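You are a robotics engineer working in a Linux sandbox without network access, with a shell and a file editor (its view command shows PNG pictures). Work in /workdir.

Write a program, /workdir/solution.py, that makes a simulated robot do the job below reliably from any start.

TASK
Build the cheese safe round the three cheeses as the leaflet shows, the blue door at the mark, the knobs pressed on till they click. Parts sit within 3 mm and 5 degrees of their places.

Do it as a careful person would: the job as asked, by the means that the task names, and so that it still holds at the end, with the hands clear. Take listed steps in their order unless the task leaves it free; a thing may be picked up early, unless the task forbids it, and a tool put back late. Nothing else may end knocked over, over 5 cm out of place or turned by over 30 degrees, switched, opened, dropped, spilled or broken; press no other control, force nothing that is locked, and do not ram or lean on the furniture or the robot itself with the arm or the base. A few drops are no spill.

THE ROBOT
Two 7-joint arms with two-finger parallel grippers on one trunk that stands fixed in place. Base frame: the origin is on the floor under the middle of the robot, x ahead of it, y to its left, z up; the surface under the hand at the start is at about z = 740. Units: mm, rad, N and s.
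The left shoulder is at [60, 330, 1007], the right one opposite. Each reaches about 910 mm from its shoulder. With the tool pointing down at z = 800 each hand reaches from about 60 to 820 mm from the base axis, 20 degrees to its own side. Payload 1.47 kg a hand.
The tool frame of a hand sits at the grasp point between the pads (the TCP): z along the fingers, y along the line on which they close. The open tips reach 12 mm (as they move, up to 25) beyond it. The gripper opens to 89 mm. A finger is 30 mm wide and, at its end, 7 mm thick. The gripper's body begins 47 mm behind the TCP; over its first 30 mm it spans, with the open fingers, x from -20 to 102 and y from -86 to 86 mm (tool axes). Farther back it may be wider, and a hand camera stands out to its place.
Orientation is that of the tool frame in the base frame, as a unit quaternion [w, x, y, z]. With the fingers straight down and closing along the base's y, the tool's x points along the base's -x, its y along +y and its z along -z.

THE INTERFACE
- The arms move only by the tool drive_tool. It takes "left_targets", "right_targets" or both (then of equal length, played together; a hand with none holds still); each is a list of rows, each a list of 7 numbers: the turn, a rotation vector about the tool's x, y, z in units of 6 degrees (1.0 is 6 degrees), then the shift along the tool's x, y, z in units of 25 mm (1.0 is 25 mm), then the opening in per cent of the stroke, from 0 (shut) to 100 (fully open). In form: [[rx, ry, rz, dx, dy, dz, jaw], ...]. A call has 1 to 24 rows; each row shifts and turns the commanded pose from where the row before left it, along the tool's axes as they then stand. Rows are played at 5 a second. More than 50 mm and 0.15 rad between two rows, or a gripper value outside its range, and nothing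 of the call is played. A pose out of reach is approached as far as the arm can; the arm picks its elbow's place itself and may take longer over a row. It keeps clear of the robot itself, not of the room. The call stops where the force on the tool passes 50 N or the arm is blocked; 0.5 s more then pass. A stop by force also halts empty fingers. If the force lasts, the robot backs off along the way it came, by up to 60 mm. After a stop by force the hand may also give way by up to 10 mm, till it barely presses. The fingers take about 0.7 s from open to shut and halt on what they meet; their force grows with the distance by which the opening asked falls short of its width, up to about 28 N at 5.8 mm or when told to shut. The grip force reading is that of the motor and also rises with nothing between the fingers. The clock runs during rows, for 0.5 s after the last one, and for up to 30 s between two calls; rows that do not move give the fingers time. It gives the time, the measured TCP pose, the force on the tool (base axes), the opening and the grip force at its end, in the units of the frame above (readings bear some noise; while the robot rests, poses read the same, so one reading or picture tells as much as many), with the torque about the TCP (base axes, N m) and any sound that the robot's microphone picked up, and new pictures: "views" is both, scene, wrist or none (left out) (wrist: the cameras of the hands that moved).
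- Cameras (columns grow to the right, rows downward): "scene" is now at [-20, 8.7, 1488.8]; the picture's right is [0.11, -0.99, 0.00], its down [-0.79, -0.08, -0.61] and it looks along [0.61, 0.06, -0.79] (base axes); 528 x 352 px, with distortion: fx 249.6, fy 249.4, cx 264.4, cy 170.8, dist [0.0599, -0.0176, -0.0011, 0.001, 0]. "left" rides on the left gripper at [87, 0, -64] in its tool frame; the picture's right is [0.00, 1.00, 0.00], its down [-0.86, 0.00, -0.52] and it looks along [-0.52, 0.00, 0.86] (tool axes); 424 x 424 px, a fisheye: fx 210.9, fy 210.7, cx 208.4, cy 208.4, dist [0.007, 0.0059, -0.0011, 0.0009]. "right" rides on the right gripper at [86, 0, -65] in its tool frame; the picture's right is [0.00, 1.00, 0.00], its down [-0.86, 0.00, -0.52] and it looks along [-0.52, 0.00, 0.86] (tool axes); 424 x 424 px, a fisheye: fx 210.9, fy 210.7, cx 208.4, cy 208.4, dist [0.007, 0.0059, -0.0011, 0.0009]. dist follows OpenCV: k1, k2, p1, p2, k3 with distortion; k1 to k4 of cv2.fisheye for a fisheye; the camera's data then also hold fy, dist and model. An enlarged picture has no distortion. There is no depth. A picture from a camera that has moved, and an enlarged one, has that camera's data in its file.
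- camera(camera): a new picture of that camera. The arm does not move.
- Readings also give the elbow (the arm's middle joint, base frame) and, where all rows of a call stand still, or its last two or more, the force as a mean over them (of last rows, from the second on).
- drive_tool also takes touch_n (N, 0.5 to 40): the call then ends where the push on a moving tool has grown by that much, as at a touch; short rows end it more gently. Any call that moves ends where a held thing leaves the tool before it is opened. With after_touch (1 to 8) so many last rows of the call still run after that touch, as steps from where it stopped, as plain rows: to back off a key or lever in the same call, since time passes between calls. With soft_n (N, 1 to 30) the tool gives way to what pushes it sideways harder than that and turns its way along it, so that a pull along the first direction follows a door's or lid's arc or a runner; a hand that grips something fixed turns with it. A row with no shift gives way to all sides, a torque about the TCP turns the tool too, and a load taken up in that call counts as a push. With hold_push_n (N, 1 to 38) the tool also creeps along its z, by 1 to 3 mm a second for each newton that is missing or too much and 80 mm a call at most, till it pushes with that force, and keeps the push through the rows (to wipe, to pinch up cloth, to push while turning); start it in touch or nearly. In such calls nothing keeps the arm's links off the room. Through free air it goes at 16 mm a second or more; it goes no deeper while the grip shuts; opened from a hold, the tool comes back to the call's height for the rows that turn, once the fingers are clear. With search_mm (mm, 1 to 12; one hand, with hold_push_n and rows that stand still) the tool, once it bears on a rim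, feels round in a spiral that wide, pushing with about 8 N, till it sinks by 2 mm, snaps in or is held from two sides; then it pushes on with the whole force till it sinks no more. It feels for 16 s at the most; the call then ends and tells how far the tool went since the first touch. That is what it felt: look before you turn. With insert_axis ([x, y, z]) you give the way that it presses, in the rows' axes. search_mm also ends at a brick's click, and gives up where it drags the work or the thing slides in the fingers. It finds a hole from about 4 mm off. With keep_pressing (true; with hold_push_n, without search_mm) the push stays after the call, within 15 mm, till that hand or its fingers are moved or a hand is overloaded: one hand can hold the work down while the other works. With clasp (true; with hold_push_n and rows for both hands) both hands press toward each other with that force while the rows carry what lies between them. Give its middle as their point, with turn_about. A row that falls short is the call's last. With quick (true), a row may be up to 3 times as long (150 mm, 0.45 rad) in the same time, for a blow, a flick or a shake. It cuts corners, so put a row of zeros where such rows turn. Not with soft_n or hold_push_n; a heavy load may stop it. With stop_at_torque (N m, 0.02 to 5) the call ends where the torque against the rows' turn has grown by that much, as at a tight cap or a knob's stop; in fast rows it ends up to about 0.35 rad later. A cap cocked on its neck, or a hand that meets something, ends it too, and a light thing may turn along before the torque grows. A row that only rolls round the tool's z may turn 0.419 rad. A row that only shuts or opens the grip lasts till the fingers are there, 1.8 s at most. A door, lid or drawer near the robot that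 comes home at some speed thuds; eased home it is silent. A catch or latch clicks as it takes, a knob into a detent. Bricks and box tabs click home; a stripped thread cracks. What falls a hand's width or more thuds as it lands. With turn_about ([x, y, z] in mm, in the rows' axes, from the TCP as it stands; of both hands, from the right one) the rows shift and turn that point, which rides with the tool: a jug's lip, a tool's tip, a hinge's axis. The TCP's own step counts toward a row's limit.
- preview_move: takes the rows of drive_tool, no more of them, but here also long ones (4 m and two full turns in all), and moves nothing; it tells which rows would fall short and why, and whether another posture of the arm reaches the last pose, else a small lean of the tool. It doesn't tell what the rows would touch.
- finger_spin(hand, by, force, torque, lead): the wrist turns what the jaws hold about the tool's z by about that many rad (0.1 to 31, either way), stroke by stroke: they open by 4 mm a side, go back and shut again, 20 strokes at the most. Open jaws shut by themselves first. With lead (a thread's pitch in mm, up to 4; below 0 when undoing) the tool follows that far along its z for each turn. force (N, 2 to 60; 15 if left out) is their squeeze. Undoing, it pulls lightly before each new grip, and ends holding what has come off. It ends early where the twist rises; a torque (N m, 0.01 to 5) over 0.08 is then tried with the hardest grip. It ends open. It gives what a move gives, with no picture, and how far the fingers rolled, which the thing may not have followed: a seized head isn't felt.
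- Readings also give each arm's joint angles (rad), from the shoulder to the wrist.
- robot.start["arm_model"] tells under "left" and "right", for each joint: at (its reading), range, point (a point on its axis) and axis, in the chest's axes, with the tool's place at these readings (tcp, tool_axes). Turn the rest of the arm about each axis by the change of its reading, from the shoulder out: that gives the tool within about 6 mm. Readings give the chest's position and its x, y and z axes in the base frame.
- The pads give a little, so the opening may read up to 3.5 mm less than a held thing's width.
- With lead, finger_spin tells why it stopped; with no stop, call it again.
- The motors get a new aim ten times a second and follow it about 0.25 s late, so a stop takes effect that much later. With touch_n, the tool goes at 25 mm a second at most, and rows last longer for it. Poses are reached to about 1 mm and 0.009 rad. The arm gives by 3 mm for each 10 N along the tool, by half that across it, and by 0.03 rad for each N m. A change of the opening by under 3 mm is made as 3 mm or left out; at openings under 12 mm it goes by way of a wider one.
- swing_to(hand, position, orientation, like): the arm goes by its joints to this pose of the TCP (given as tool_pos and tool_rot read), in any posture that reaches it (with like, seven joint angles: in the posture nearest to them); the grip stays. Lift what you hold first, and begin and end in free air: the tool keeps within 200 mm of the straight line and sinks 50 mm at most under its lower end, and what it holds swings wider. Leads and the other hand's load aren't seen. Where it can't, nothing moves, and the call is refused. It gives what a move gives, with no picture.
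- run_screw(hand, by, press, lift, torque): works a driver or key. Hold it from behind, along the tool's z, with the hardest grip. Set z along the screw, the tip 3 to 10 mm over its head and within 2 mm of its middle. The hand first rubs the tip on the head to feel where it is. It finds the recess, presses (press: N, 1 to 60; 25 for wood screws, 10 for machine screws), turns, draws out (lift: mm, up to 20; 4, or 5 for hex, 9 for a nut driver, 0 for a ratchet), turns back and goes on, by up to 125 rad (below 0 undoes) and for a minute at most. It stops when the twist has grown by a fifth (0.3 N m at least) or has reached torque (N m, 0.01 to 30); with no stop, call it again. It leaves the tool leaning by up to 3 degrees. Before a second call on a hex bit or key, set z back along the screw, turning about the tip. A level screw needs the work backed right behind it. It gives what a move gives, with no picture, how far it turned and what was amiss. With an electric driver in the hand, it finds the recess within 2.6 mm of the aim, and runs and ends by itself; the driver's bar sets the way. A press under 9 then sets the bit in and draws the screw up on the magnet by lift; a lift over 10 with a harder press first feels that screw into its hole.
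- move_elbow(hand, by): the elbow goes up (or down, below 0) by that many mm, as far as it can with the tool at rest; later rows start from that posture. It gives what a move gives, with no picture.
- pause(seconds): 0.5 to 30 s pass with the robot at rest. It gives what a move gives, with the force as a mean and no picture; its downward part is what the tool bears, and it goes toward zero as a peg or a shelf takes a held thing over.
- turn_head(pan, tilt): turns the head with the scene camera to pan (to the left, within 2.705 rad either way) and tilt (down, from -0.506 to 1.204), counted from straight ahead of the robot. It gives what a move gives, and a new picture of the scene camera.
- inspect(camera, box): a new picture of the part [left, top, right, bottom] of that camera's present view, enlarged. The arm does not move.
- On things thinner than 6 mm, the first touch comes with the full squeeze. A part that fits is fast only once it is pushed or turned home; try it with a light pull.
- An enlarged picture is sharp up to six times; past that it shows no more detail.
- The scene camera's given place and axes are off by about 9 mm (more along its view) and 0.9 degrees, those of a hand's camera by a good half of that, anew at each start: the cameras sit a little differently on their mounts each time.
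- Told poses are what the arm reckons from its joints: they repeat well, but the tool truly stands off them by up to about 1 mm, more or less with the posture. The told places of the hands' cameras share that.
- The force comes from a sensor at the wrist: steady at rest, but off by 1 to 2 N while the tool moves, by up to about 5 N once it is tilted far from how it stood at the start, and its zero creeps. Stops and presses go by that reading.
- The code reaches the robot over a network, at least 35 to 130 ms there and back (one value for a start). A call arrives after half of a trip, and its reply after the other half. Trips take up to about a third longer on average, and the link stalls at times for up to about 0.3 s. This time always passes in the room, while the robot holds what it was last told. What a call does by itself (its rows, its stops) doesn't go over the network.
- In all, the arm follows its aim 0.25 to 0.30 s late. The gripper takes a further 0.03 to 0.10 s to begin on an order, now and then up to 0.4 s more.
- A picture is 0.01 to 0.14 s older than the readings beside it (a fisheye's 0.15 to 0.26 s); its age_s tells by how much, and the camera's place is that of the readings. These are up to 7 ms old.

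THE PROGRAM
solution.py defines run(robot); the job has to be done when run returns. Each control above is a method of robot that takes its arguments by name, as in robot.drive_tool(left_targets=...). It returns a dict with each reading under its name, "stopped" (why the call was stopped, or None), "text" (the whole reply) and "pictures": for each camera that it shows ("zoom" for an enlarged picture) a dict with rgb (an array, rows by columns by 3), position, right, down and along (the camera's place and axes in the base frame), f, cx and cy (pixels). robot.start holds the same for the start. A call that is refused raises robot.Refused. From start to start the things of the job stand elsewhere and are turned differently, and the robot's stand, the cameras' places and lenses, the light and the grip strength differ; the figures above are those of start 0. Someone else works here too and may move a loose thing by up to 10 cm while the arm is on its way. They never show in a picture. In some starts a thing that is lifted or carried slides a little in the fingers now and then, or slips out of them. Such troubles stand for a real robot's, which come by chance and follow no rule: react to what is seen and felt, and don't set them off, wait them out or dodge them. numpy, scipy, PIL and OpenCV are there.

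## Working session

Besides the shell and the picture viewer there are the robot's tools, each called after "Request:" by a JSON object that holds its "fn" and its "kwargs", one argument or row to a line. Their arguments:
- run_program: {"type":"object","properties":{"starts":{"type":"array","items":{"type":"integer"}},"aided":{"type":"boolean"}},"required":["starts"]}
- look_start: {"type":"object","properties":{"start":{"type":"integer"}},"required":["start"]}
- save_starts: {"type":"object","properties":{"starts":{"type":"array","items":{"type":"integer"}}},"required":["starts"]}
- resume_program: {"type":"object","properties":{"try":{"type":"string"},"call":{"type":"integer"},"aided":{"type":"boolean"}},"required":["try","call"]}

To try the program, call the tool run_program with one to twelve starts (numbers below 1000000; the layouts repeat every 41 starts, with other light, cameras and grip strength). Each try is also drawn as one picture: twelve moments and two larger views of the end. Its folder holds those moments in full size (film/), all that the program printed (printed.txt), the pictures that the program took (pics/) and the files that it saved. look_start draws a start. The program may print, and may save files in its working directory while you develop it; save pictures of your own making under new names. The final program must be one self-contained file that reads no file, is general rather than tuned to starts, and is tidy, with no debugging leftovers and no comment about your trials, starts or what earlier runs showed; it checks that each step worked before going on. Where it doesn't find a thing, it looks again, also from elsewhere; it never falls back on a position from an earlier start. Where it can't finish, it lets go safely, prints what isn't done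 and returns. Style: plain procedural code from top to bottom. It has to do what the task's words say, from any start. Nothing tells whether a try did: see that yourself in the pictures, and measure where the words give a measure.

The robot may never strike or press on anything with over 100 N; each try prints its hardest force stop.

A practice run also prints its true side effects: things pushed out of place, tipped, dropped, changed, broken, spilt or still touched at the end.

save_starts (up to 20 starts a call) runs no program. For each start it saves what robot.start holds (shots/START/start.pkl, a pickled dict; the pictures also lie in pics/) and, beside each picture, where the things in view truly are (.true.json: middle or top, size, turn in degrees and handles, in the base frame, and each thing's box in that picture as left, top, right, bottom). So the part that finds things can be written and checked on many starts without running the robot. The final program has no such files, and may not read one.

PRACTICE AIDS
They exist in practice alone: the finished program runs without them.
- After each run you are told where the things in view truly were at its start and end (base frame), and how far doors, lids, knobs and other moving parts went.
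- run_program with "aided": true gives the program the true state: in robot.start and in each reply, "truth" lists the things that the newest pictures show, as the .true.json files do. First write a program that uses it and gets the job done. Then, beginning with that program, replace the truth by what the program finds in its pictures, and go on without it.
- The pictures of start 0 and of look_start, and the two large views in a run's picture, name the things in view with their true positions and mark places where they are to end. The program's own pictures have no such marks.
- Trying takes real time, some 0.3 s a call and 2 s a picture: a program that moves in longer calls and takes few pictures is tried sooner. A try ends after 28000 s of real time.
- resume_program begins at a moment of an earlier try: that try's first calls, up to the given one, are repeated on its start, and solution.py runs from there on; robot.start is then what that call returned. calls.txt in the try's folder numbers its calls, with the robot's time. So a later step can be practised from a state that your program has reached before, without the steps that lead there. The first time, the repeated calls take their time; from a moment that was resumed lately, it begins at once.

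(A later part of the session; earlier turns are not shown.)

```bash
cd /workdir; cat src/a_head.py src/b_kit.py src/c_vision.py
```

```text
"""Build the cheese safe: base, cheeses, posts, gauze panels, roof, knobs, door.

Lengths are in mm and angles in degrees; poses are 4 x 4 matrices in the base frame of the robot.
"""
import itertools

import cv2
import numpy as np
from scipy.optimize import least_squares
from scipy.spatial.transform import Rotation
from scipy.stats import theilslopes

TABLE = 740.0
TOP = (240, 930, -660, 630)   # the part of the table that is searched: x and y, from and to
TURNS = np.arange(-180, 180, 4)
SHOULDER = {"left": np.array([60.0, 330.0, 1007.0]), "right": np.array([60.0, -330.0, 1007.0])}
UPPER_ARM, FOREARM, WRIST_OFFSET, HAND_LENGTH = 297.7, 351.2, 76.0, 246.7
STROKE = 88.9
SLIDING_ROOM = 15.0           # kept free under a carried thing, in case it slides in the fingers

link = {}     # the robot, its newest readings and the cameras' lenses
jaw = {}      # commanded opening of each hand
mount = {}    # measured error of each camera's place, as a twist
things = {}   # name -> pose of everything on the table
seat = {}     # name -> the rack or base that a thing stands in
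load = {}     # hand -> name of the thing it holds, and its pose in the tool's axes
fallen = set()   # what has slipped out of the fingers and has not been taken up again
refuted = []  # places where a close look has found nothing
fitted = []   # the parts that have been put in and checked


class Trouble(Exception):
    """A step did not work."""


# ---------------------------------------------------------------- geometry

def twist(values):
    """Pose from a shift and a rotation vector."""
    pose = np.eye(4)
    pose[:3, 3] = values[:3]
    pose[:3, :3] = cv2.Rodrigues(np.radians(np.array(values[3:], float)))[0]
    return pose


def untwist(pose):
    return np.r_[pose[:3, 3], np.degrees(Rotation.from_matrix(pose[:3, :3]).as_rotvec())]


def frame(x=0.0, y=0.0, z=0.0, yaw=0.0):
    return twist([x, y, z, 0, 0, yaw])


def pitch(angle):
    return twist([0, 0, 0, 0, angle, 0])


def inv(pose):
    return np.linalg.inv(pose)


def apply(pose, points):
    return np.asarray(points, float) @ pose[:3, :3].T + pose[:3, 3]


def yaw_of(pose):
    return np.degrees(np.arctan2(pose[..., 1, 0], pose[..., 0, 0]))


def wrap(angle):
    return (angle + 180.0) % 360.0 - 180.0


def raised(pose, height):
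    return frame(z=height) @ pose


def upright(pose, z):
    return frame(pose[0, 3], pose[1, 3], z, yaw_of(pose))


def apart(one, other):
    return float(np.linalg.norm(one[:2, 3] - other[:2, 3]))


def between(start, end, share):
    return start @ twist(untwist(inv(start) @ end) * share)


def ramp(value, zero, one):
    return np.clip((value - zero) / (one - zero), 0.0, 1.0)


def grip(x=0.0, y=0.0, z=0.0, yaw=0.0, tilt=0.0):
    """Tool pointing down with its camera on the side `yaw`; a positive tilt lifts the camera."""
    return frame(x, y, z, yaw) @ pitch(-tilt) @ np.diag([1.0, -1.0, -1.0, 1.0])


def box(x0, x1, y0, y1, z0, z1):
    return np.array([[x0, y0, z0], [x1, y1, z1]], float)


def polygon(corners, z):
    points = [(x, y, z) for x, y in corners]
    return list(zip(points, points[1:] + points[:1]))


def rectangle(x, y, half_x, half_y, z):
    return polygon([(x + half_x * a, y + half_y * b) for a, b in ((-1, -1), (1, -1), (1, 1), (-1, 1))], z)


def prism(corners, z0, z1):
    return polygon(corners, z0) + polygon(corners, z1) + [((x, y, z0), (x, y, z1)) for x, y in corners]


def cuboid(solid):
    (x0, y0, z0), (x1, y1, z1) = solid
    return prism([(x0, y0), (x1, y0), (x1, y1), (x0, y1)], z0, z1)


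def hole(edges):
    return [(end, start) for start, end in edges]


def circle(x, y, radius, z, count=16):
    turns = np.arange(count) * 2 * np.pi / count
    return np.c_[x + radius * np.cos(turns), y + radius * np.sin(turns), np.full(count, float(z))]


def hoop(x, y, radius, z, count=16):
    return polygon(circle(x, y, radius, z, count)[:, :2], z)


def lattice(xs, ys, zs):
    return np.array(list(itertools.product(xs, ys, zs)), float)


def skin(solids, gap):
    """Points spread over the faces of boxes."""
    points = []
    for solid in solids:
        grid = lattice(*[np.linspace(a, b, int(np.ceil((b - a) / gap)) + 1) for a, b in solid.T])
        points.append(grid[((grid == solid[0]) | (grid == solid[1])).any(1)])
    return np.vstack(points)


def distance_to(points, solids):
    """Signed distance of each point from the nearest of the (pose, box) solids."""
    nearest = np.full(np.shape(points)[:-1], 1000.0)
    for pose, solid in solids:
        out = np.abs((points - pose[:3, 3]) @ pose[:3, :3] - solid.mean(0)) - (solid[1] - solid[0]) / 2
        nearest = np.minimum(nearest, np.linalg.norm(np.maximum(out, 0), axis=-1) + np.minimum(out.max(-1), 0))
    return nearest


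# ---------------------------------------------------------------- the kit
# Each shape has its origin under its middle (a post: at its shoulder). The door side is -y.

BASE_TOP, POST_TOP, PIN_TOP, TENON = 30.0, 130.0, 151.0, 16.0
HALF_PANEL, PANEL_TOP, DOOR_FRAME, DOOR_TOP, HALF_BLOCK = 72.4, 128.0, 147.0, 166.0, 26.0
ROOF_TOP, HANDLE_TOP, CHEESE_TOP, KNOB_TOP = 10.0, 34.0, 36.0, 21.0
CHEESES, POSTS, PANELS, KNOBS = (["%s %d" % (kind, index + 1) for index in range(count)]
                                 for kind, count in (("cheese", 3), ("post", 4), ("panel", 3), ("knob", 4)))
RINGS = [(0.0, 31.5), (-36.4, -31.5), (36.4, -31.5)]
CORNERS = [(-80, -80, 0), (80, -80, 90), (80, 80, 180), (-80, 80, -90)]
PIN = (-4.0, -4.0)
POST_OUTLINE = [(-12, -12), (12, -12), (12, -3.6), (7, -3.6), (7, 3.6), (12, 3.6), (12, 12),
                (3.6, 12), (3.6, 7), (-3.6, 7), (-3.6, 12), (-12, 12)]
SLOTS = (-63, -21, 21, 63)
RACKED = {"post rack": {name: frame(x, 0, 24) for name, x in zip(POSTS, (-90, -30, 30, 90))},
          "panel rack": {name: frame(0, y, 6) for name, y in zip(PANELS + ["door"], SLOTS)}}

SOLIDS = {
    "base": [box(-105, 105, -105, 105, 0, BASE_TOP)],
    "cheese": [box(-25, 25, -10, 10, 0, CHEESE_TOP), box(-10, 10, -25, 25, 0, CHEESE_TOP),
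               box(-19, 19, -19, 19, 0, CHEESE_TOP)],
    "post": [box(-12, 12, -12, 12, 0, POST_TOP), box(-8, 0, -8, 0, POST_TOP, PIN_TOP), box(-7, 7, -7, 7, -TENON, 0)],
    "panel": [box(-HALF_PANEL, HALF_PANEL, -3, 3, 0, PANEL_TOP)],
    "door": [box(-HALF_PANEL, HALF_PANEL, -3, 3, 0, DOOR_FRAME),
             box(-HALF_BLOCK, HALF_BLOCK, -7, 7, DOOR_FRAME, DOOR_TOP)],
    "roof": [box(-105, 105, -105, 105, 0, ROOF_TOP), box(-35, 35, -7, 7, ROOF_TOP, HANDLE_TOP)],
    "knob": [box(-9, 9, -9, 9, 0, KNOB_TOP)],
    "post rack": [box(-120, 120, -30, 30, 0, 24)],
    "panel rack": [box(-85.9, 85.9, -79.8, 79.8, 0, 28)],
    "leaflet": [box(-215, 215, 0, 130, 0, 100), box(-215, 215, 20, 130, 100, 200), box(-215, 215, 40, 130, 200, 310)],
}

EDGES = {
    "base": rectangle(0, 0, 105, 105, BASE_TOP) + hole(rectangle(0, -96.3, 34.9, 5.8, BASE_TOP))
    + hole([edge for x, y, _ in CORNERS for edge in rectangle(x, y, 7.4, 7.4, BASE_TOP)]),
    "post": [apply(frame(yaw=turn), edge) for turn in (0, 90, 180, 270)
             for edge in polygon([(12, 3.6), (12, 12), (3.6, 12)], POST_TOP)[:2]],
    "post rack": cuboid(SOLIDS["post rack"][0]),
    "panel rack": cuboid(SOLIDS["panel rack"][0]) + [edge for y in SLOTS for edge in rectangle(0, y, 74, 3.5, 28)],
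    "panel": rectangle(0, 0, HALF_PANEL, 3, PANEL_TOP),
    "door": rectangle(0, 0, HALF_PANEL, 3, DOOR_FRAME) + cuboid(SOLIDS["door"][0])[8:],
    "roof": rectangle(0, 0, 105, 105, ROOF_TOP) + rectangle(0, 0, 105, 105, 0) + hole(rectangle(0, -80, 73.6, 4.3, ROOF_TOP))
    + hole([edge for x, y, _ in CORNERS for edge in hoop(1.05 * x, 1.05 * y, 4.6, ROOF_TOP, 12)]),
}

GROOVE = polygon([(12, -3.6), (7, -3.6), (7, 3.6), (12, 3.6)], POST_TOP)[:3]
HELD_EDGES = {"post": prism(POST_OUTLINE, 0, POST_TOP), "panel": cuboid(SOLIDS["panel"][0]),
              "door": cuboid(SOLIDS["door"][0])}
LIT = ("base", "post", "panel", "roof")
ROUND = {"cheese": [(22, 0), (25, 6), (25, 30), (22, 36)],
         "knob": [(4.3, 0), (8.9, 0), (9.4, 0.5), (9.4, 15.7), (4, 21)]}
RESTS = {"cheese": [(0, 0), (0, 5), (7, 0), (14, 0), (21, 0), (90, 0)],   # lean and lift; it may rest on a ring or an edge
         "knob": [(0, 0), (90, 0), (135, 0), (180, 0)]}

SPAN = np.linspace(-95, 95, 7)
PATCHES = {
    "base": [("wood", 1.0, np.vstack([lattice([-97, 97], SPAN, [BASE_TOP]), lattice([-50, 50], [-97, 97], [BASE_TOP])])),
             ("wood", -0.5, np.vstack([lattice([-125, 125], SPAN, [15]), lattice(SPAN, [-125, 125], [15])])),
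             ("blue", 0.6, lattice([-29, -24, 24, 29], [-97], [BASE_TOP])),
             ("dark", 0.6, lattice([-82, -78, 78, 82], [-82, -78, 78, 82], [BASE_TOP])),
             ("dark", 0.4, np.vstack([circle(x, y, 29, BASE_TOP + 3, 8) for x, y in RINGS]))],
    "roof": [("wood", 1.0, np.vstack([lattice(SPAN, [-97, -60, 60, 97], [ROOF_TOP]),
                                      lattice([-97, 97], [-30, 0, 30], [ROOF_TOP])])),
             ("wood", -0.5, np.vstack([lattice([-115, 115], SPAN, [ROOF_TOP]), lattice(SPAN, [-120, 120], [ROOF_TOP])])),
             ("dark", 0.7, lattice([-28, -14, 0, 14, 28], [0], [16, 28])),
             ("wood", -0.5, lattice(np.linspace(-65, 65, 7), [-80], [ROOF_TOP]))],
    "cheese": [("warm", 0.7, np.vstack([circle(0, 0, 22, 4, 8), circle(0, 0, 22, 33, 8)])),
               ("wood", 0.5, circle(0, 0, 15, 36, 8)), ("yellow", 0.3, circle(0, 0, 20, 8, 8)),
               ("warm", -1.8, circle(0, 0, 46, 18))],
    "knob": [("dark", 1.0, np.vstack([circle(0, 0, 6, 3, 6), circle(0, 0, 6, 16, 6)])),
             ("dark", -1.5, circle(0, 0, 23, 10)), ("covered", -0.5, circle(0, 0, 23, 10))],
    "post": [("wood", 1.0, lattice([-7, 7], [-7, 7], [30, 80, 128]))],
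    "panel": [("wood", 1.0, np.vstack([lattice(np.linspace(-68, 68, 7), [0], [124]), lattice([-67, 67], [0], [60, 90])]))],
    "door": [("blue", 1.0, np.vstack([lattice(np.linspace(-68, 68, 7), [0], [140]), lattice([-18, 0, 18], [0], [160])]))],
    "post rack": [("dark", 1.0, lattice(np.linspace(-116, 116, 9), [-27, 27], [2, 24])),
                  ("dark", -0.5, np.vstack([lattice([-60, 0, 60], [-38, 38], [0, 24]), lattice([-128, 128], [0], [0, 24])]))],
    "panel rack": [("dark", 1.0, skin([box(-82, 82, -75, 75, 28, 28)], 42)),
                   ("dark", -0.5, lattice([-102, 102], [-60, 0, 60], [12]))],
    "leaflet": [("white", 1.0, lattice(np.linspace(-200, 200, 11), [8], [12])),
                ("white", 0.5, lattice([-200, 0, 200], [30], [100])),
                ("white", -1.0, np.vstack([lattice(np.linspace(-200, 200, 9), [-12], [0]),
                                           lattice([-222, 222], [8], [12])]))],
}
ON_WOOD = {"cheese": [("yellow", 1.0, np.vstack([circle(0, 0, 18, 6, 8), circle(0, 0, 18, 18, 8)])),
                      ("yellow", -1.0, circle(0, 0, 46, 18))],
           "knob": PATCHES["knob"][:2]}
LEAST_SCORE = {"base": 0.55, "roof": 0.6, "post rack": 0.5, "panel rack": 0.45, "leaflet": 0.5, "cheese": 0.66, "knob": 0.5}
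LARGE = ["base", "roof", "post rack", "panel rack", "leaflet"]


def kind_of(name):
    return name.rstrip(" 0123456789")


def lean_of(pose):
    return np.degrees(np.arccos(np.clip(pose[2, 2], -1, 1)))


def resting(kind, lean):
    """Pose of a cheese or knob that rests over the origin with its top leant toward +x."""
    pose = pitch(lean) @ frame(z=-ROUND[kind][-1][1] / 2)
    return raised(pose, -apply(pose, [(radius, 0, z) for radius, z in ROUND[kind]])[:, 2].min())


def lying(name):
    return lean_of(things[name]) > 45


def footing(name):
    """The upright pose under the middle of a thing, also if it has toppled."""
    return things[name] @ inv(resting(kind_of(name), lean_of(things[name]))) if lying(name) else things[name]


def solids_of(names):
    return [(things[name], solid) for name in names for solid in SOLIDS[kind_of(name)]]


def all_but(*names):
    return solids_of([name for name in things if name not in names])


def finger_reach(opening):
    """How far the finger tips stand beyond the tool point."""
    return np.sqrt(55.0 ** 2 - (opening / 2 - 8.6) ** 2) - 30.0


def hand_solids(opening):
    half, tip = opening / 2, finger_reach(opening)
    solids = [box(-30, 30, -53, 53, -150, -49), box(-52, -30, -20, 20, -120, -70), box(-45, 45, -45, 45, -280, -140)]
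    for y0, y1, z0, z1, x in ((half, half + 7, tip - 10, tip, 15), (half, half + 11, tip - 46, tip - 10, 15),
                              (half / 2 + 3, half + 22, tip - 56, tip - 46, 14),
                              (half / 2 + 3, half + 38, tip - 64, tip - 56, 10),
                              (half / 2 + 3, 60 + 0.31 * opening, tip - 90, tip - 64, 10)):
        solids += [box(-x, x, y0, y1, z0, z1), box(-x, x, -y1, -y0, z0, z1)]
    return solids


CAMERA_SOLIDS = [box(72, 103, -12, 12, -90, -50), box(30, 75, -6, 6, -125, -80)]


# ---------------------------------------------------------------- seeing

def picture(raw, camera):
    told = np.eye(4)
    told[:3] = np.array([raw["right"], raw["down"], raw["along"], raw["position"]], float).T
    told[:3, :3] = Rotation.from_matrix(told[:3, :3]).as_matrix()
    hand = camera if camera in SHOULDER else link["at work"]
    hidden_by = [(tool(hand), solid + [[-0.5], [0.5]]) for solid in hand_solids(opening(hand))]
    soft = cv2.GaussianBlur(np.asarray(raw["rgb"], np.float32), (0, 0), 0.7)
    return dict(raw, camera=camera, told=told, soft=soft, hidden_by=hidden_by)


def eye_of(pic):
    return pic["told"] @ twist(mount[pic["camera"]])


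def project(lens, eye, points):
    local = apply(inv(eye), points)
    k = lens.get("dist")
    if lens.get("model") == "fisheye":
        radius = np.hypot(local[..., 0], local[..., 1]) + 1e-9
        angle = np.arctan2(radius, local[..., 2])
        flat = local[..., :2] * (angle * np.polyval([k[3], k[2], k[1], k[0], 1], angle ** 2) / radius)[..., None]
    else:
        flat = local[..., :2] / np.maximum(local[..., 2:], 1e-3)
        if k is not None:
            square = np.minimum((flat ** 2).sum(-1, keepdims=True), 3.0)
            flat = flat * np.polyval([k[4], k[1], k[0], 1], square)
    return flat * [lens["f"], lens.get("fy", lens["f"])] + [lens["cx"] - 0.5, lens["cy"] - 0.5]


def in_picture(pic, pixels, border=2):
    rows, columns = pic["soft"].shape[:2]
    return ((pixels > border) & (pixels < [columns - 1 - border, rows - 1 - border])).all(-1)


def sample(image, pixels):
    pixels = pixels.astype(np.float32)
    return cv2.remap(image, pixels[..., 0], pixels[..., 1], cv2.INTER_LINEAR, borderMode=cv2.BORDER_REPLICATE)


def hidden(points, eye, solids):
    """Which points lie behind one of the solids."""
    result = np.zeros(len(points), bool)
    for pose, solid in solids:
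        back = inv(pose)
        start = apply(back, points)
        way = apply(back, eye[:3, 3]) - start + 1e-9
        low, high = (solid[0] + 0.1 - start) / way, (solid[1] - 0.1 - start) / way
        result |= np.maximum(np.minimum(low, high).max(1), 0) < np.minimum(np.maximum(low, high).min(1), 1)
    return result


def colours(pic):
    """Maps from 0 to 1 of the kit's colours, judged against the green of the table."""
    if "colours" not in pic:
        tone = np.log(pic["soft"] + 8.0)
        green = (tone[..., 1] - tone[..., 0] > 0.13) & (tone[..., 1] - tone[..., 2] > 0.1) & (tone[..., 1] > 3.8)
        if green.mean() > 0.02:
            link["green", pic["camera"]] = np.median(tone[green], 0)
        tone = tone - link.get(("green", pic["camera"]), np.log([98.0, 133.0, 100.0]))
        red, blue, light = tone[..., 0] - tone[..., 1], tone[..., 2] - tone[..., 1], tone[..., 1]
        warm = ramp(red, 0.2, 0.34) * ramp(red - blue, 0.25, 0.4)
        wood = warm * ramp(light, -0.25, -0.05) * ramp(red, 0.8, 0.65)
        green = ramp(red, 0.25, 0.12) * ramp(blue, 0.3, 0.18) * ramp(light, -1.1, -0.8)
        maps = {"green": green, "covered": 1 - green, "warm": warm, "wood": wood, "dark": (warm - wood) * ramp(red, 0.4, 0.55),
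                "yellow": warm * ramp(blue, -0.12, -0.22) * ramp(light, -0.5, -0.3) * ramp(red, 0.7, 0.6),
                "blue": ramp(blue - red, 0.25, 0.45) * ramp(blue, 0.25, 0.4),
                "white": ramp(red, 0.12, 0.22) * ramp(blue, 0.08, 0.18) * ramp(light, 0.0, 0.2)}
        pic["colours"] = {name: image.astype(np.float32) for name, image in maps.items()}
    return pic["colours"]


def plan_view(pics, colour, xs, ys, z):
    """One colour as seen on a level plane; later pictures cover earlier ones."""
    points = np.stack(np.meshgrid(xs, ys, [z], indexing="ij"), -1)[:, :, 0]
    layer = np.zeros(points.shape[:2], np.float32)
    for pic in pics:
        pixels = project(pic, eye_of(pic), points)
        layer = np.where(in_picture(pic, pixels), sample(colours(pic)[colour], pixels), layer)
    return layer


def spot(pics, patches, area, yaws=(0.0,), count=1, gap=3.0, z=TABLE, known=()):
    """The best places (score, pose) within an area for a pattern of coloured patches. A patch with a weight
    below zero counts against a place. Where one of the known solids is seen, the pictures tell nothing."""
    pad = int(max(np.abs(points[:, :2]).sum(1).max() for _, _, points in patches) / gap) + 2
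    xs, ys = (np.arange(low - pad * gap, high + (pad + 1) * gap, gap) for low, high in (area[:2], area[2:]))
    rows, columns, grid = len(xs) - 2 * pad, len(ys) - 2 * pad, lattice(xs, ys, [z])
    layers, padded, eye = {}, [(pose, solid + [[-4], [4]]) for pose, solid in known], eye_of(pics[0])
    for colour, against, height in {(colour, weight < 0, up) for colour, weight, points in patches for up in points[:, 2]}:
        layer, rays = plan_view(pics, colour, xs, ys, z + height), grid + [0, 0, height] - eye[:3, 3]
        ends = eye[:3, 3] + rays * (z + 5 - eye[2, 3]) / rays[:, 2:]
        layer[hidden(ends, eye, padded).reshape(layer.shape)] = 0.0 if against else 0.4
        layers[colour, against, height] = layer
    best, best_yaw = np.full((rows, columns), -9.0), np.zeros((rows, columns))
    for yaw in yaws:
        score = np.zeros((rows, columns), np.float32)
        for colour, weight, points in patches:
            cells = np.rint(apply(frame(yaw=yaw), points)[:, :2] / gap).astype(int) + pad
            for (i, j), height in zip(cells, points[:, 2]):
                score += layers[colour, weight < 0, height][i:i + rows, j:j + columns] * np.float32(weight / len(points))
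        score = cv2.GaussianBlur(score, (0, 0), 0.7)
        best_yaw[score > best] = yaw
        best = np.maximum(best, score)
    best /= sum(weight for _, weight, _ in patches if weight > 0)
    size = min(np.linalg.norm(points[:, :2], axis=1).max() for _, _, points in patches)
    found = []
    for _ in range(count):
        i, j = np.unravel_index(best.argmax(), best.shape)
        found.append((float(best[i, j]), frame(xs[i + pad], ys[j + pad], z, best_yaw[i, j])))
        best[np.hypot(*np.ogrid[-i:rows - i, -j:columns - j]) * gap < 1.5 * size + 8] = -9.0
    return found


def outline(pic, kind, pose, edges, others):
    """Visible points along the edges of a shape, in its own axes, each with its edge's direction."""
    if edges is not None:
        return points_along(pic, pose, edges, others + [(pose, solid) for solid in SOLIDS[kind]])
    rim = np.vstack([circle(0, 0, radius, z, 48) for radius, z in ROUND[kind]])
    rim = rim[cv2.convexHull(project(pic, eye_of(pic), apply(pose, rim)).astype(np.float32), returnPoints=False)[:, 0]]
    level = apply(inv(pose), eye_of(pic)[:3, 3])[2]
    end = [] if 0 < level < ROUND[kind][-1][1] else hoop(0, 0, *ROUND[kind][0 if level <= 0 else -1], 32)
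    return points_along(pic, pose, list(zip(rim, np.roll(rim, 1, 0))) + end, others)


def points_along(pic, pose, edges, solids):
    eye, edges = eye_of(pic), np.array(edges, float)
    lengths = np.linalg.norm(edges[:, 1] - edges[:, 0], axis=1)
    counts = np.clip(lengths / 1.2, 1, 10 + lengths / 8).astype(int)
    which = np.repeat(np.arange(len(edges)), counts)
    share = np.concatenate([(np.arange(count) + 1.0) / (count + 1) for count in counts])
    way = (edges[:, 1] - edges[:, 0])[which]
    points = edges[which, 0] + share[:, None] * way
    world = apply(pose, points)
    seen = in_picture(pic, project(pic, eye, world), 4) & ~hidden(world, eye, solids + pic["hidden_by"])
    return points[seen], (way / lengths[which, None])[seen]


def edge_profiles(pic, pose, points, ways, reach, lit=False):
    """Pixels and normals of edge points, and the contrast at each half pixel along the normals.
    With `lit`, an edge counts in full only if its left side is the lighter one."""
    eye = eye_of(pic)
    pixels = project(pic, eye, apply(pose, points))
    along = project(pic, eye, apply(pose, points + 0.1 * ways)) - pixels
    along /= np.linalg.norm(along, axis=1, keepdims=True) + 1e-12
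    normals = along[:, ::-1] * [1, -1]
    line = pixels[:, None] + np.arange(-2 * reach - 1, 2 * reach + 2)[None, :, None] * normals[:, None] / 2
    tone = sum(sample(pic["soft"], line + side * along[:, None]) for side in (-1.5, 0, 1.5)) / 360
    step = tone[:, 2:] - tone[:, :-2]
    return pixels, normals, np.linalg.norm(step, axis=2) * np.where(lit & (step[..., 0] < 0), 0.03, 1.0)


def sensitivity(pic, pose, points, normals):
    """How far each edge point moves across its edge, in pixels, per mm or degree of the shape."""
    eye = eye_of(pic)
    pixels = project(pic, eye, apply(pose, points))
    return np.stack([((project(pic, eye, apply(pose @ twist(step), points)) - pixels) * normals).sum(1) / 0.01
                     for step in 0.01 * np.eye(6)], 1)


def edge_matches(pic, pose, points, ways, reach, lit):
    """Edge points with the pixel and normal of the edge found next to each."""
    pixels, normals, contrast = edge_profiles(pic, pose, points, ways, reach, lit)
    peak = (contrast[:, 1:-1] >= contrast[:, :-2]) & (contrast[:, 1:-1] > contrast[:, 2:])
    nearness = np.exp(-(np.arange(1 - 2 * reach, 2 * reach) / (1.5 * reach)) ** 2)
    strength = contrast[:, 1:-1] * peak
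    index, rows = (np.sqrt(strength) * nearness).argmax(1), np.arange(len(points))
    before, middle, after = (contrast[rows, index + shift] for shift in range(3))
    offset = (index + 1 - 2 * reach + 0.5 * (before - after) / np.minimum(before - 2 * middle + after, -1e-6)) / 2
    good = strength[rows, index] > 0.025
    return points[good], (pixels + offset[:, None] * normals)[good], normals[good]


def fit(pics, kind, pose, span, slack=None, edges=None, others=(), pivot=np.eye(4)):
    """Lay a shape's edges on the pictures. It is searched within `span` (a twist about `pivot`), then eased
    in within `slack`. Gives the pose and the share of its visible edges that was found."""
    lit = edges is None and kind in LIT
    edges = EDGES.get(kind) if edges is None else edges
    span = np.array(span, float)
    free = np.flatnonzero(span)
    slack = span if slack is None else np.array(slack, float)

    def views(at):
        shapes = [(pic, *outline(pic, kind, at @ inv(pivot), edges, list(others))) for pic in pics]
        return [(pic, apply(inv(pivot), points), ways @ pivot[:3, :3]) for pic, points, ways in shapes if len(points)]

    pose = pose @ pivot
    for scale, steps in ((1.0, 21), (0.2, 11)):
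        tries = np.zeros((steps ** len(free), 6))
        tries[:, free] = list(itertools.product(*[np.linspace(-scale, scale, steps) * span[i] for i in free]))
        score, toll = np.zeros(len(tries)), 0.015 * ((tries[:, free] / span[free]) ** 2).sum(1)
        for pic, points, ways in views(pose):
            moves = sensitivity(pic, pose, points, edge_profiles(pic, pose, points, ways, 1)[1])
            far = np.abs(moves) @ span * scale
            reach = int(min(far.max(), 150)) + 3
            contrast = edge_profiles(pic, pose, points, ways, reach, lit)[2]
            width = max(0.7, np.median(far) / (steps - 1))
            contrast = cv2.dilate(contrast / (contrast + 0.1), np.ones((1, 2 * int(width) + 1), np.uint8))
            contrast = cv2.GaussianBlur(contrast, (0, 0), width, sigmaY=0.01)
            for row, move in zip(contrast, moves):
                score += row[np.clip(np.rint(2 * (tries @ move + reach)).astype(int), 0, len(row) - 1)] - toll
        pose = pose @ twist(tries[score.argmax()])
    start, share = pose, 0.0
    for reach in (4, 3, 2, 2):
        rows, misses, total = [np.zeros((0, 6))], [np.zeros(0)], 0
        for pic, points, ways in views(pose):
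            total += len(points)
            points, pixels, normals = edge_matches(pic, pose, points, ways, reach, lit)
            rows.append(sensitivity(pic, pose, points, normals))
            misses.append(((pixels - project(pic, eye_of(pic), apply(pose, points))) * normals).sum(1))
        allowed = np.clip(0.5 * np.linalg.norm(np.vstack(rows)[:, :3], axis=1), 1.0, 2.0)
        rows, misses = np.vstack(rows) * slack, np.concatenate(misses)
        if len(misses) < 12:
            return pose @ inv(pivot), 0.0
        moved, step = untwist(inv(start) @ pose) / np.maximum(slack, 1e-3) * (slack > 0), np.zeros(6)
        for _ in range(6):
            weights = 1 / (1 + ((misses - rows @ step) / (0.2 * reach)) ** 2) ** 2
            step = np.linalg.solve((rows.T * weights) @ rows + np.eye(6), (rows.T * weights) @ misses - moved)
        pose = pose @ twist(step * slack)
        share = np.count_nonzero(np.abs(misses - rows @ step) < allowed) / total
    return pose @ inv(pivot), share


def turned_by_grooves(pic, pose):
    """A post's pose, turned by quarters so that its grooves lie where the picture shows them.
    A groove on the far side shows less plainly than one that faces the camera."""
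    turns, grooved = [pose @ frame(yaw=turn) for turn in (0, 90, 180, 270)], []
    for turn in turns:
        points, ways = points_along(pic, turn, GROOVE, [])
        contrast = edge_profiles(pic, turn, points, ways, 2, True)[2].max(1) if len(points) else np.zeros(1)
        facing = np.cos(np.arctan2(*apply(inv(turn), eye_of(pic)[:3, 3])[1::-1]))
        grooved.append(np.mean(contrast / (contrast + 0.1)) - 0.12 * facing)
    return turns[np.argmax(grooved + np.roll(grooved, -1))]
```

```bash
cd /workdir; cat src/d_motion.py
```

```text
# ---------------------------------------------------------------- moving

def call(command, **arguments):
    try:
        reply = getattr(link["robot"], command)(**arguments)
    except link["robot"].Refused as refusal:
        raise Trouble("the robot refused: %s" % refusal)
    link["now"].update(reply)
    link["heard"] += " ".join(line for line in reply["text"].splitlines() if line.startswith("heard"))
    return reply


def tool(hand):
    pose = frame(*link["now"][hand + "_tool_pos"])
    pose[:3, :3] = Rotation.from_quat(np.roll(link["now"][hand + "_tool_rot"], -1)).as_matrix()
    return pose


def opening(hand):
    return link["now"][hand + "_gripper_width"]


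def force(hand):
    return np.array(link["now"][hand + "_contact_force"], float)


def wrist_of(hand, pose):
    return pose[..., :3, 3] - HAND_LENGTH * pose[..., :3, 2] - SHOULDER[hand]


def heading(hand, pose):
    wrist = wrist_of(hand, pose)
    return np.degrees(np.arctan2(wrist[..., 1], wrist[..., 0]))


def wrist_turn(hand, pose):
    return wrap(yaw_of(pose) - heading(hand, pose))


def spare_reach(hand, pose):
    wrist = wrist_of(hand, pose)
    along = (wrist * pose[..., :3, 2]).sum(-1)
    return UPPER_ARM + FOREARM - np.hypot(along, np.sqrt((wrist ** 2).sum(-1) - along ** 2) - WRIST_OFFSET)


def within_reach(hand, pose, spare=6.0):
    """The pose, drawn level toward the shoulder as far as the arm needs."""
    inward = frame(yaw=heading(hand, pose))[:3, 0]
    for _ in range(8):
        pose = frame(*inward * min(spare_reach(hand, pose) - spare, 0.0)) @ pose
    return pose


def plain_posture(hand, pose):
    """The joint angles that reach a pose from above with the elbow up."""
    wrist, side = wrist_of(hand, pose), np.sign(SHOULDER[hand][1])
    out = np.hypot(*wrist[:2]) - WRIST_OFFSET
    span, lean = np.hypot(out, wrist[2]), np.arctan2(out, wrist[2])
    upper = lean - np.arccos((UPPER_ARM ** 2 + span ** 2 - FOREARM ** 2) / (2 * UPPER_ARM * span)) - 0.177
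    fore = lean + np.arccos((FOREARM ** 2 + span ** 2 - UPPER_ARM ** 2) / (2 * FOREARM * span)) + 0.223
    return [-side * np.radians(heading(hand, pose)), upper, 0.0, fore - upper, 0.0, np.pi - fore,
            side * np.radians(wrist_turn(hand, pose))]


def swing(hand, pose, like):
    call("swing_to", hand=hand, position=pose[:3, 3].tolist(), like=[float(angle) for angle in like],
         orientation=np.roll(Rotation.from_matrix(pose[:3, :3]).as_quat(), 1).tolist())


def drive(hand, poses, pace=40.0, **options):
    """Take the tool from where it stands through the poses, `pace` mm a row. Tells why it stopped, if it did."""
    rows, here = [], tool(hand)
    for pose in poses:
        whole = untwist(inv(here) @ pose)
        count = int(max(np.linalg.norm(whole[:3]) / pace, np.linalg.norm(whole[3:]) / min(8.4, pace / 2))) + 1
        marks = [between(here, pose, index / count) for index in range(count + 1)]
        for before, after in zip(marks, marks[1:]):
            step = untwist(inv(before) @ after)
            rows.append(np.r_[step[3:] / 6, step[:3] / 25, np.clip(100 * jaw[hand] / STROKE, 0, 100)].tolist())
        here = pose
    for first in range(0, len(rows), 24):
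        reply = call("drive_tool", **{hand + "_targets": rows[first:first + 24]}, **options)
        check_load(hand, reply["stopped"])
        if "out of reach" in reply["text"]:
            swing(hand, tool(hand), reply[hand + "_joint angles"])   # later rows are to count from where the tool is
            return "out of reach"
        if reply["stopped"]:
            return reply["stopped"]
    return None


def empty(hand, kind):
    """Whether the fingers have closed farther than a thing of some kind would let them."""
    return opening(hand) < max(HANDLING[kind][0] / 2, jaw[hand] + 0.9)


def check_load(hand, stopped):
    """Notice if the held thing has left the fingers. Right over a seat, it is likely to have fallen into that;
    anywhere else it has to be searched for."""
    if hand not in load:
        return
    name, held = load[hand]
    if "left the tool" in (stopped or ""):
        call("pause", seconds=0.5)
    if empty(hand, kind_of(name)):
        link["fell"] = tool(hand) @ held
        for place, holder in (link["taken from"], link["bound for"]):
            if holder and name != "roof" and apart(link["fell"], place) < 8:
                things[name], seat[name] = place, holder
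        del load[hand]
        fallen.add(name)
        set_jaw(hand, HANDLING[kind_of(name)][1])
        raise Trouble("the %s slipped out of the fingers" % kind_of(name))


def rise(hand, height, pace=20.0, **options):
    return drive(hand, [raised(tool(hand), height)], pace, **options)


def set_jaw(hand, width):
    jaw[hand] = width
    drive(hand, [tool(hand)])


def hand_points(width):
    return skin(hand_solids(width) + CAMERA_SOLIDS, 14.0)


def body_of(hand):
    """Points on the hand and on what it holds, in the tool's axes."""
    if hand not in load:
        return np.vstack([hand_points(opening(hand)), hand_points(jaw[hand])])
    name, held = load[hand]
    return np.vstack([hand_points(opening(hand)), apply(held, skin(SOLIDS[kind_of(name)], 12.0))])


def room_for(body, pose, solids):
    """How far points that ride with the tool stay from the solids and from all below them, up to 60 mm."""
    points, room = apply(pose, body), 60.0
    for place, solid in solids:
        middle, size = apply(place, solid.mean(0)), np.abs(place[:3, :3]) @ (solid[1] - solid[0]) / 2
        near = points[(points[:, 2] < middle[2] + size[2] + room) & (np.abs(points - middle)[:, :2] < size[:2] + room).all(1)]
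        room = np.min(distance_to(np.maximum(near, [-np.inf, -np.inf, middle[2]]), [(place, solid)]), initial=room)
    return float(room)


def column(hand, pose, height):
    """Poses from one straight up to a height, bent toward the shoulder where the arm ends."""
    spare = min(6.0, spare_reach(hand, pose))
    return [within_reach(hand, raised(pose, up), spare)
            for up in np.linspace(0, height - pose[2, 3], int((height - pose[2, 3]) / 38) + 2)]


def crossing(hand, start, end):
    """Poses between two, turning the way that the wrist allows."""
    turn = wrist_turn(hand, end) - wrist_turn(hand, start) + heading(hand, end) - heading(hand, start)
    count = int(max(np.linalg.norm(end[:3, 3] - start[:3, 3]) / 38, abs(turn) / 7.5)) + 1
    unturned = end.copy()
    unturned[:3, :3] = frame(yaw=-turn)[:3, :3] @ end[:3, :3]
    poses = [between(start, unturned, index / count) for index in range(count + 1)]
    for index, pose in enumerate(poses):
        pose[:3, :3] = frame(yaw=turn * index / count)[:3, :3] @ pose[:3, :3]
    return [within_reach(hand, pose, min(6.0, spare_reach(hand, start), spare_reach(hand, end))) for pose in poses]


def distinct(poses):
    return [pose for before, pose in zip(poses, poses[1:]) if not np.allclose(before, pose, atol=1e-3)]


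def travel(hand, goal):
    """Go to a pose by the lowest way that is clear of everything, feeling the way down where it is narrow."""
    start, body, solids = tool(hand), body_of(hand), all_but()
    at_ends = min(room_for(body, start, solids), room_for(body, goal, solids))
    ways = []
    for height in max(start[2, 3], goal[2, 3]) + np.array([0, 20, 45, 75, 110, 150, 200, 260, 320]):
        up, down = column(hand, start, height), column(hand, goal, height)[::-1]
        across = crossing(hand, up[-1], down[0])
        short = len(across) <= 3 and height == max(start[2, 3], goal[2, 3])
        overhead = min(room_for(body, pose, solids) for pose in across) - (min(at_ends - 1, 20) if short else 20)
        spare = min(overhead, min(room_for(body, pose, solids) for pose in up + down) - min(at_ends - 1, 8), 0)
        ways.append((spare, min(overhead - SLIDING_ROOM * (hand in load and not short), 0), up + across, down))
        if ways[-1][:2] == (0, 0) or height > 1150:
            break
    spare, _, over, down = max(ways, key=lambda way: way[:2])
    if spare < -6 or room_for(body, goal, solids) < 0:
        raise Trouble("no clear way for the %s hand" % hand)
    roomy = len(list(itertools.takewhile(lambda pose: room_for(body, pose, solids) > 11, down[1:]))) + 1
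    pace = 25.0 if hand in load and load[hand][0] in KNOBS else 40.0
    if (drive(hand, distinct([start] + over + down[:roomy]), pace) or drive(hand, distinct(down[roomy - 1:]), touch_n=8.0)
            or np.linalg.norm(tool(hand)[:3, 3] - goal[:3, 3]) > 8):
        raise Trouble("the %s hand was stopped on its way" % hand)


def park_pose(hand):
    side = np.sign(SHOULDER[hand][1])
    return grip(300, 500 * side, 1100, 90 * side)


def twisted(hand):
    """Whether the arm has wound itself far from the plain posture."""
    return abs(link["now"][hand + "_joint angles"][2]) > 1.4


def park(hand):
    """Take the hand out of the way, and unwind the arm there."""
    try:
        travel(hand, park_pose(hand))
    except Trouble:
        if room_for(body_of(hand), raised(tool(hand), -50), all_but()) < 30:
            raise
    swing(hand, park_pose(hand), plain_posture(hand, park_pose(hand)))
```

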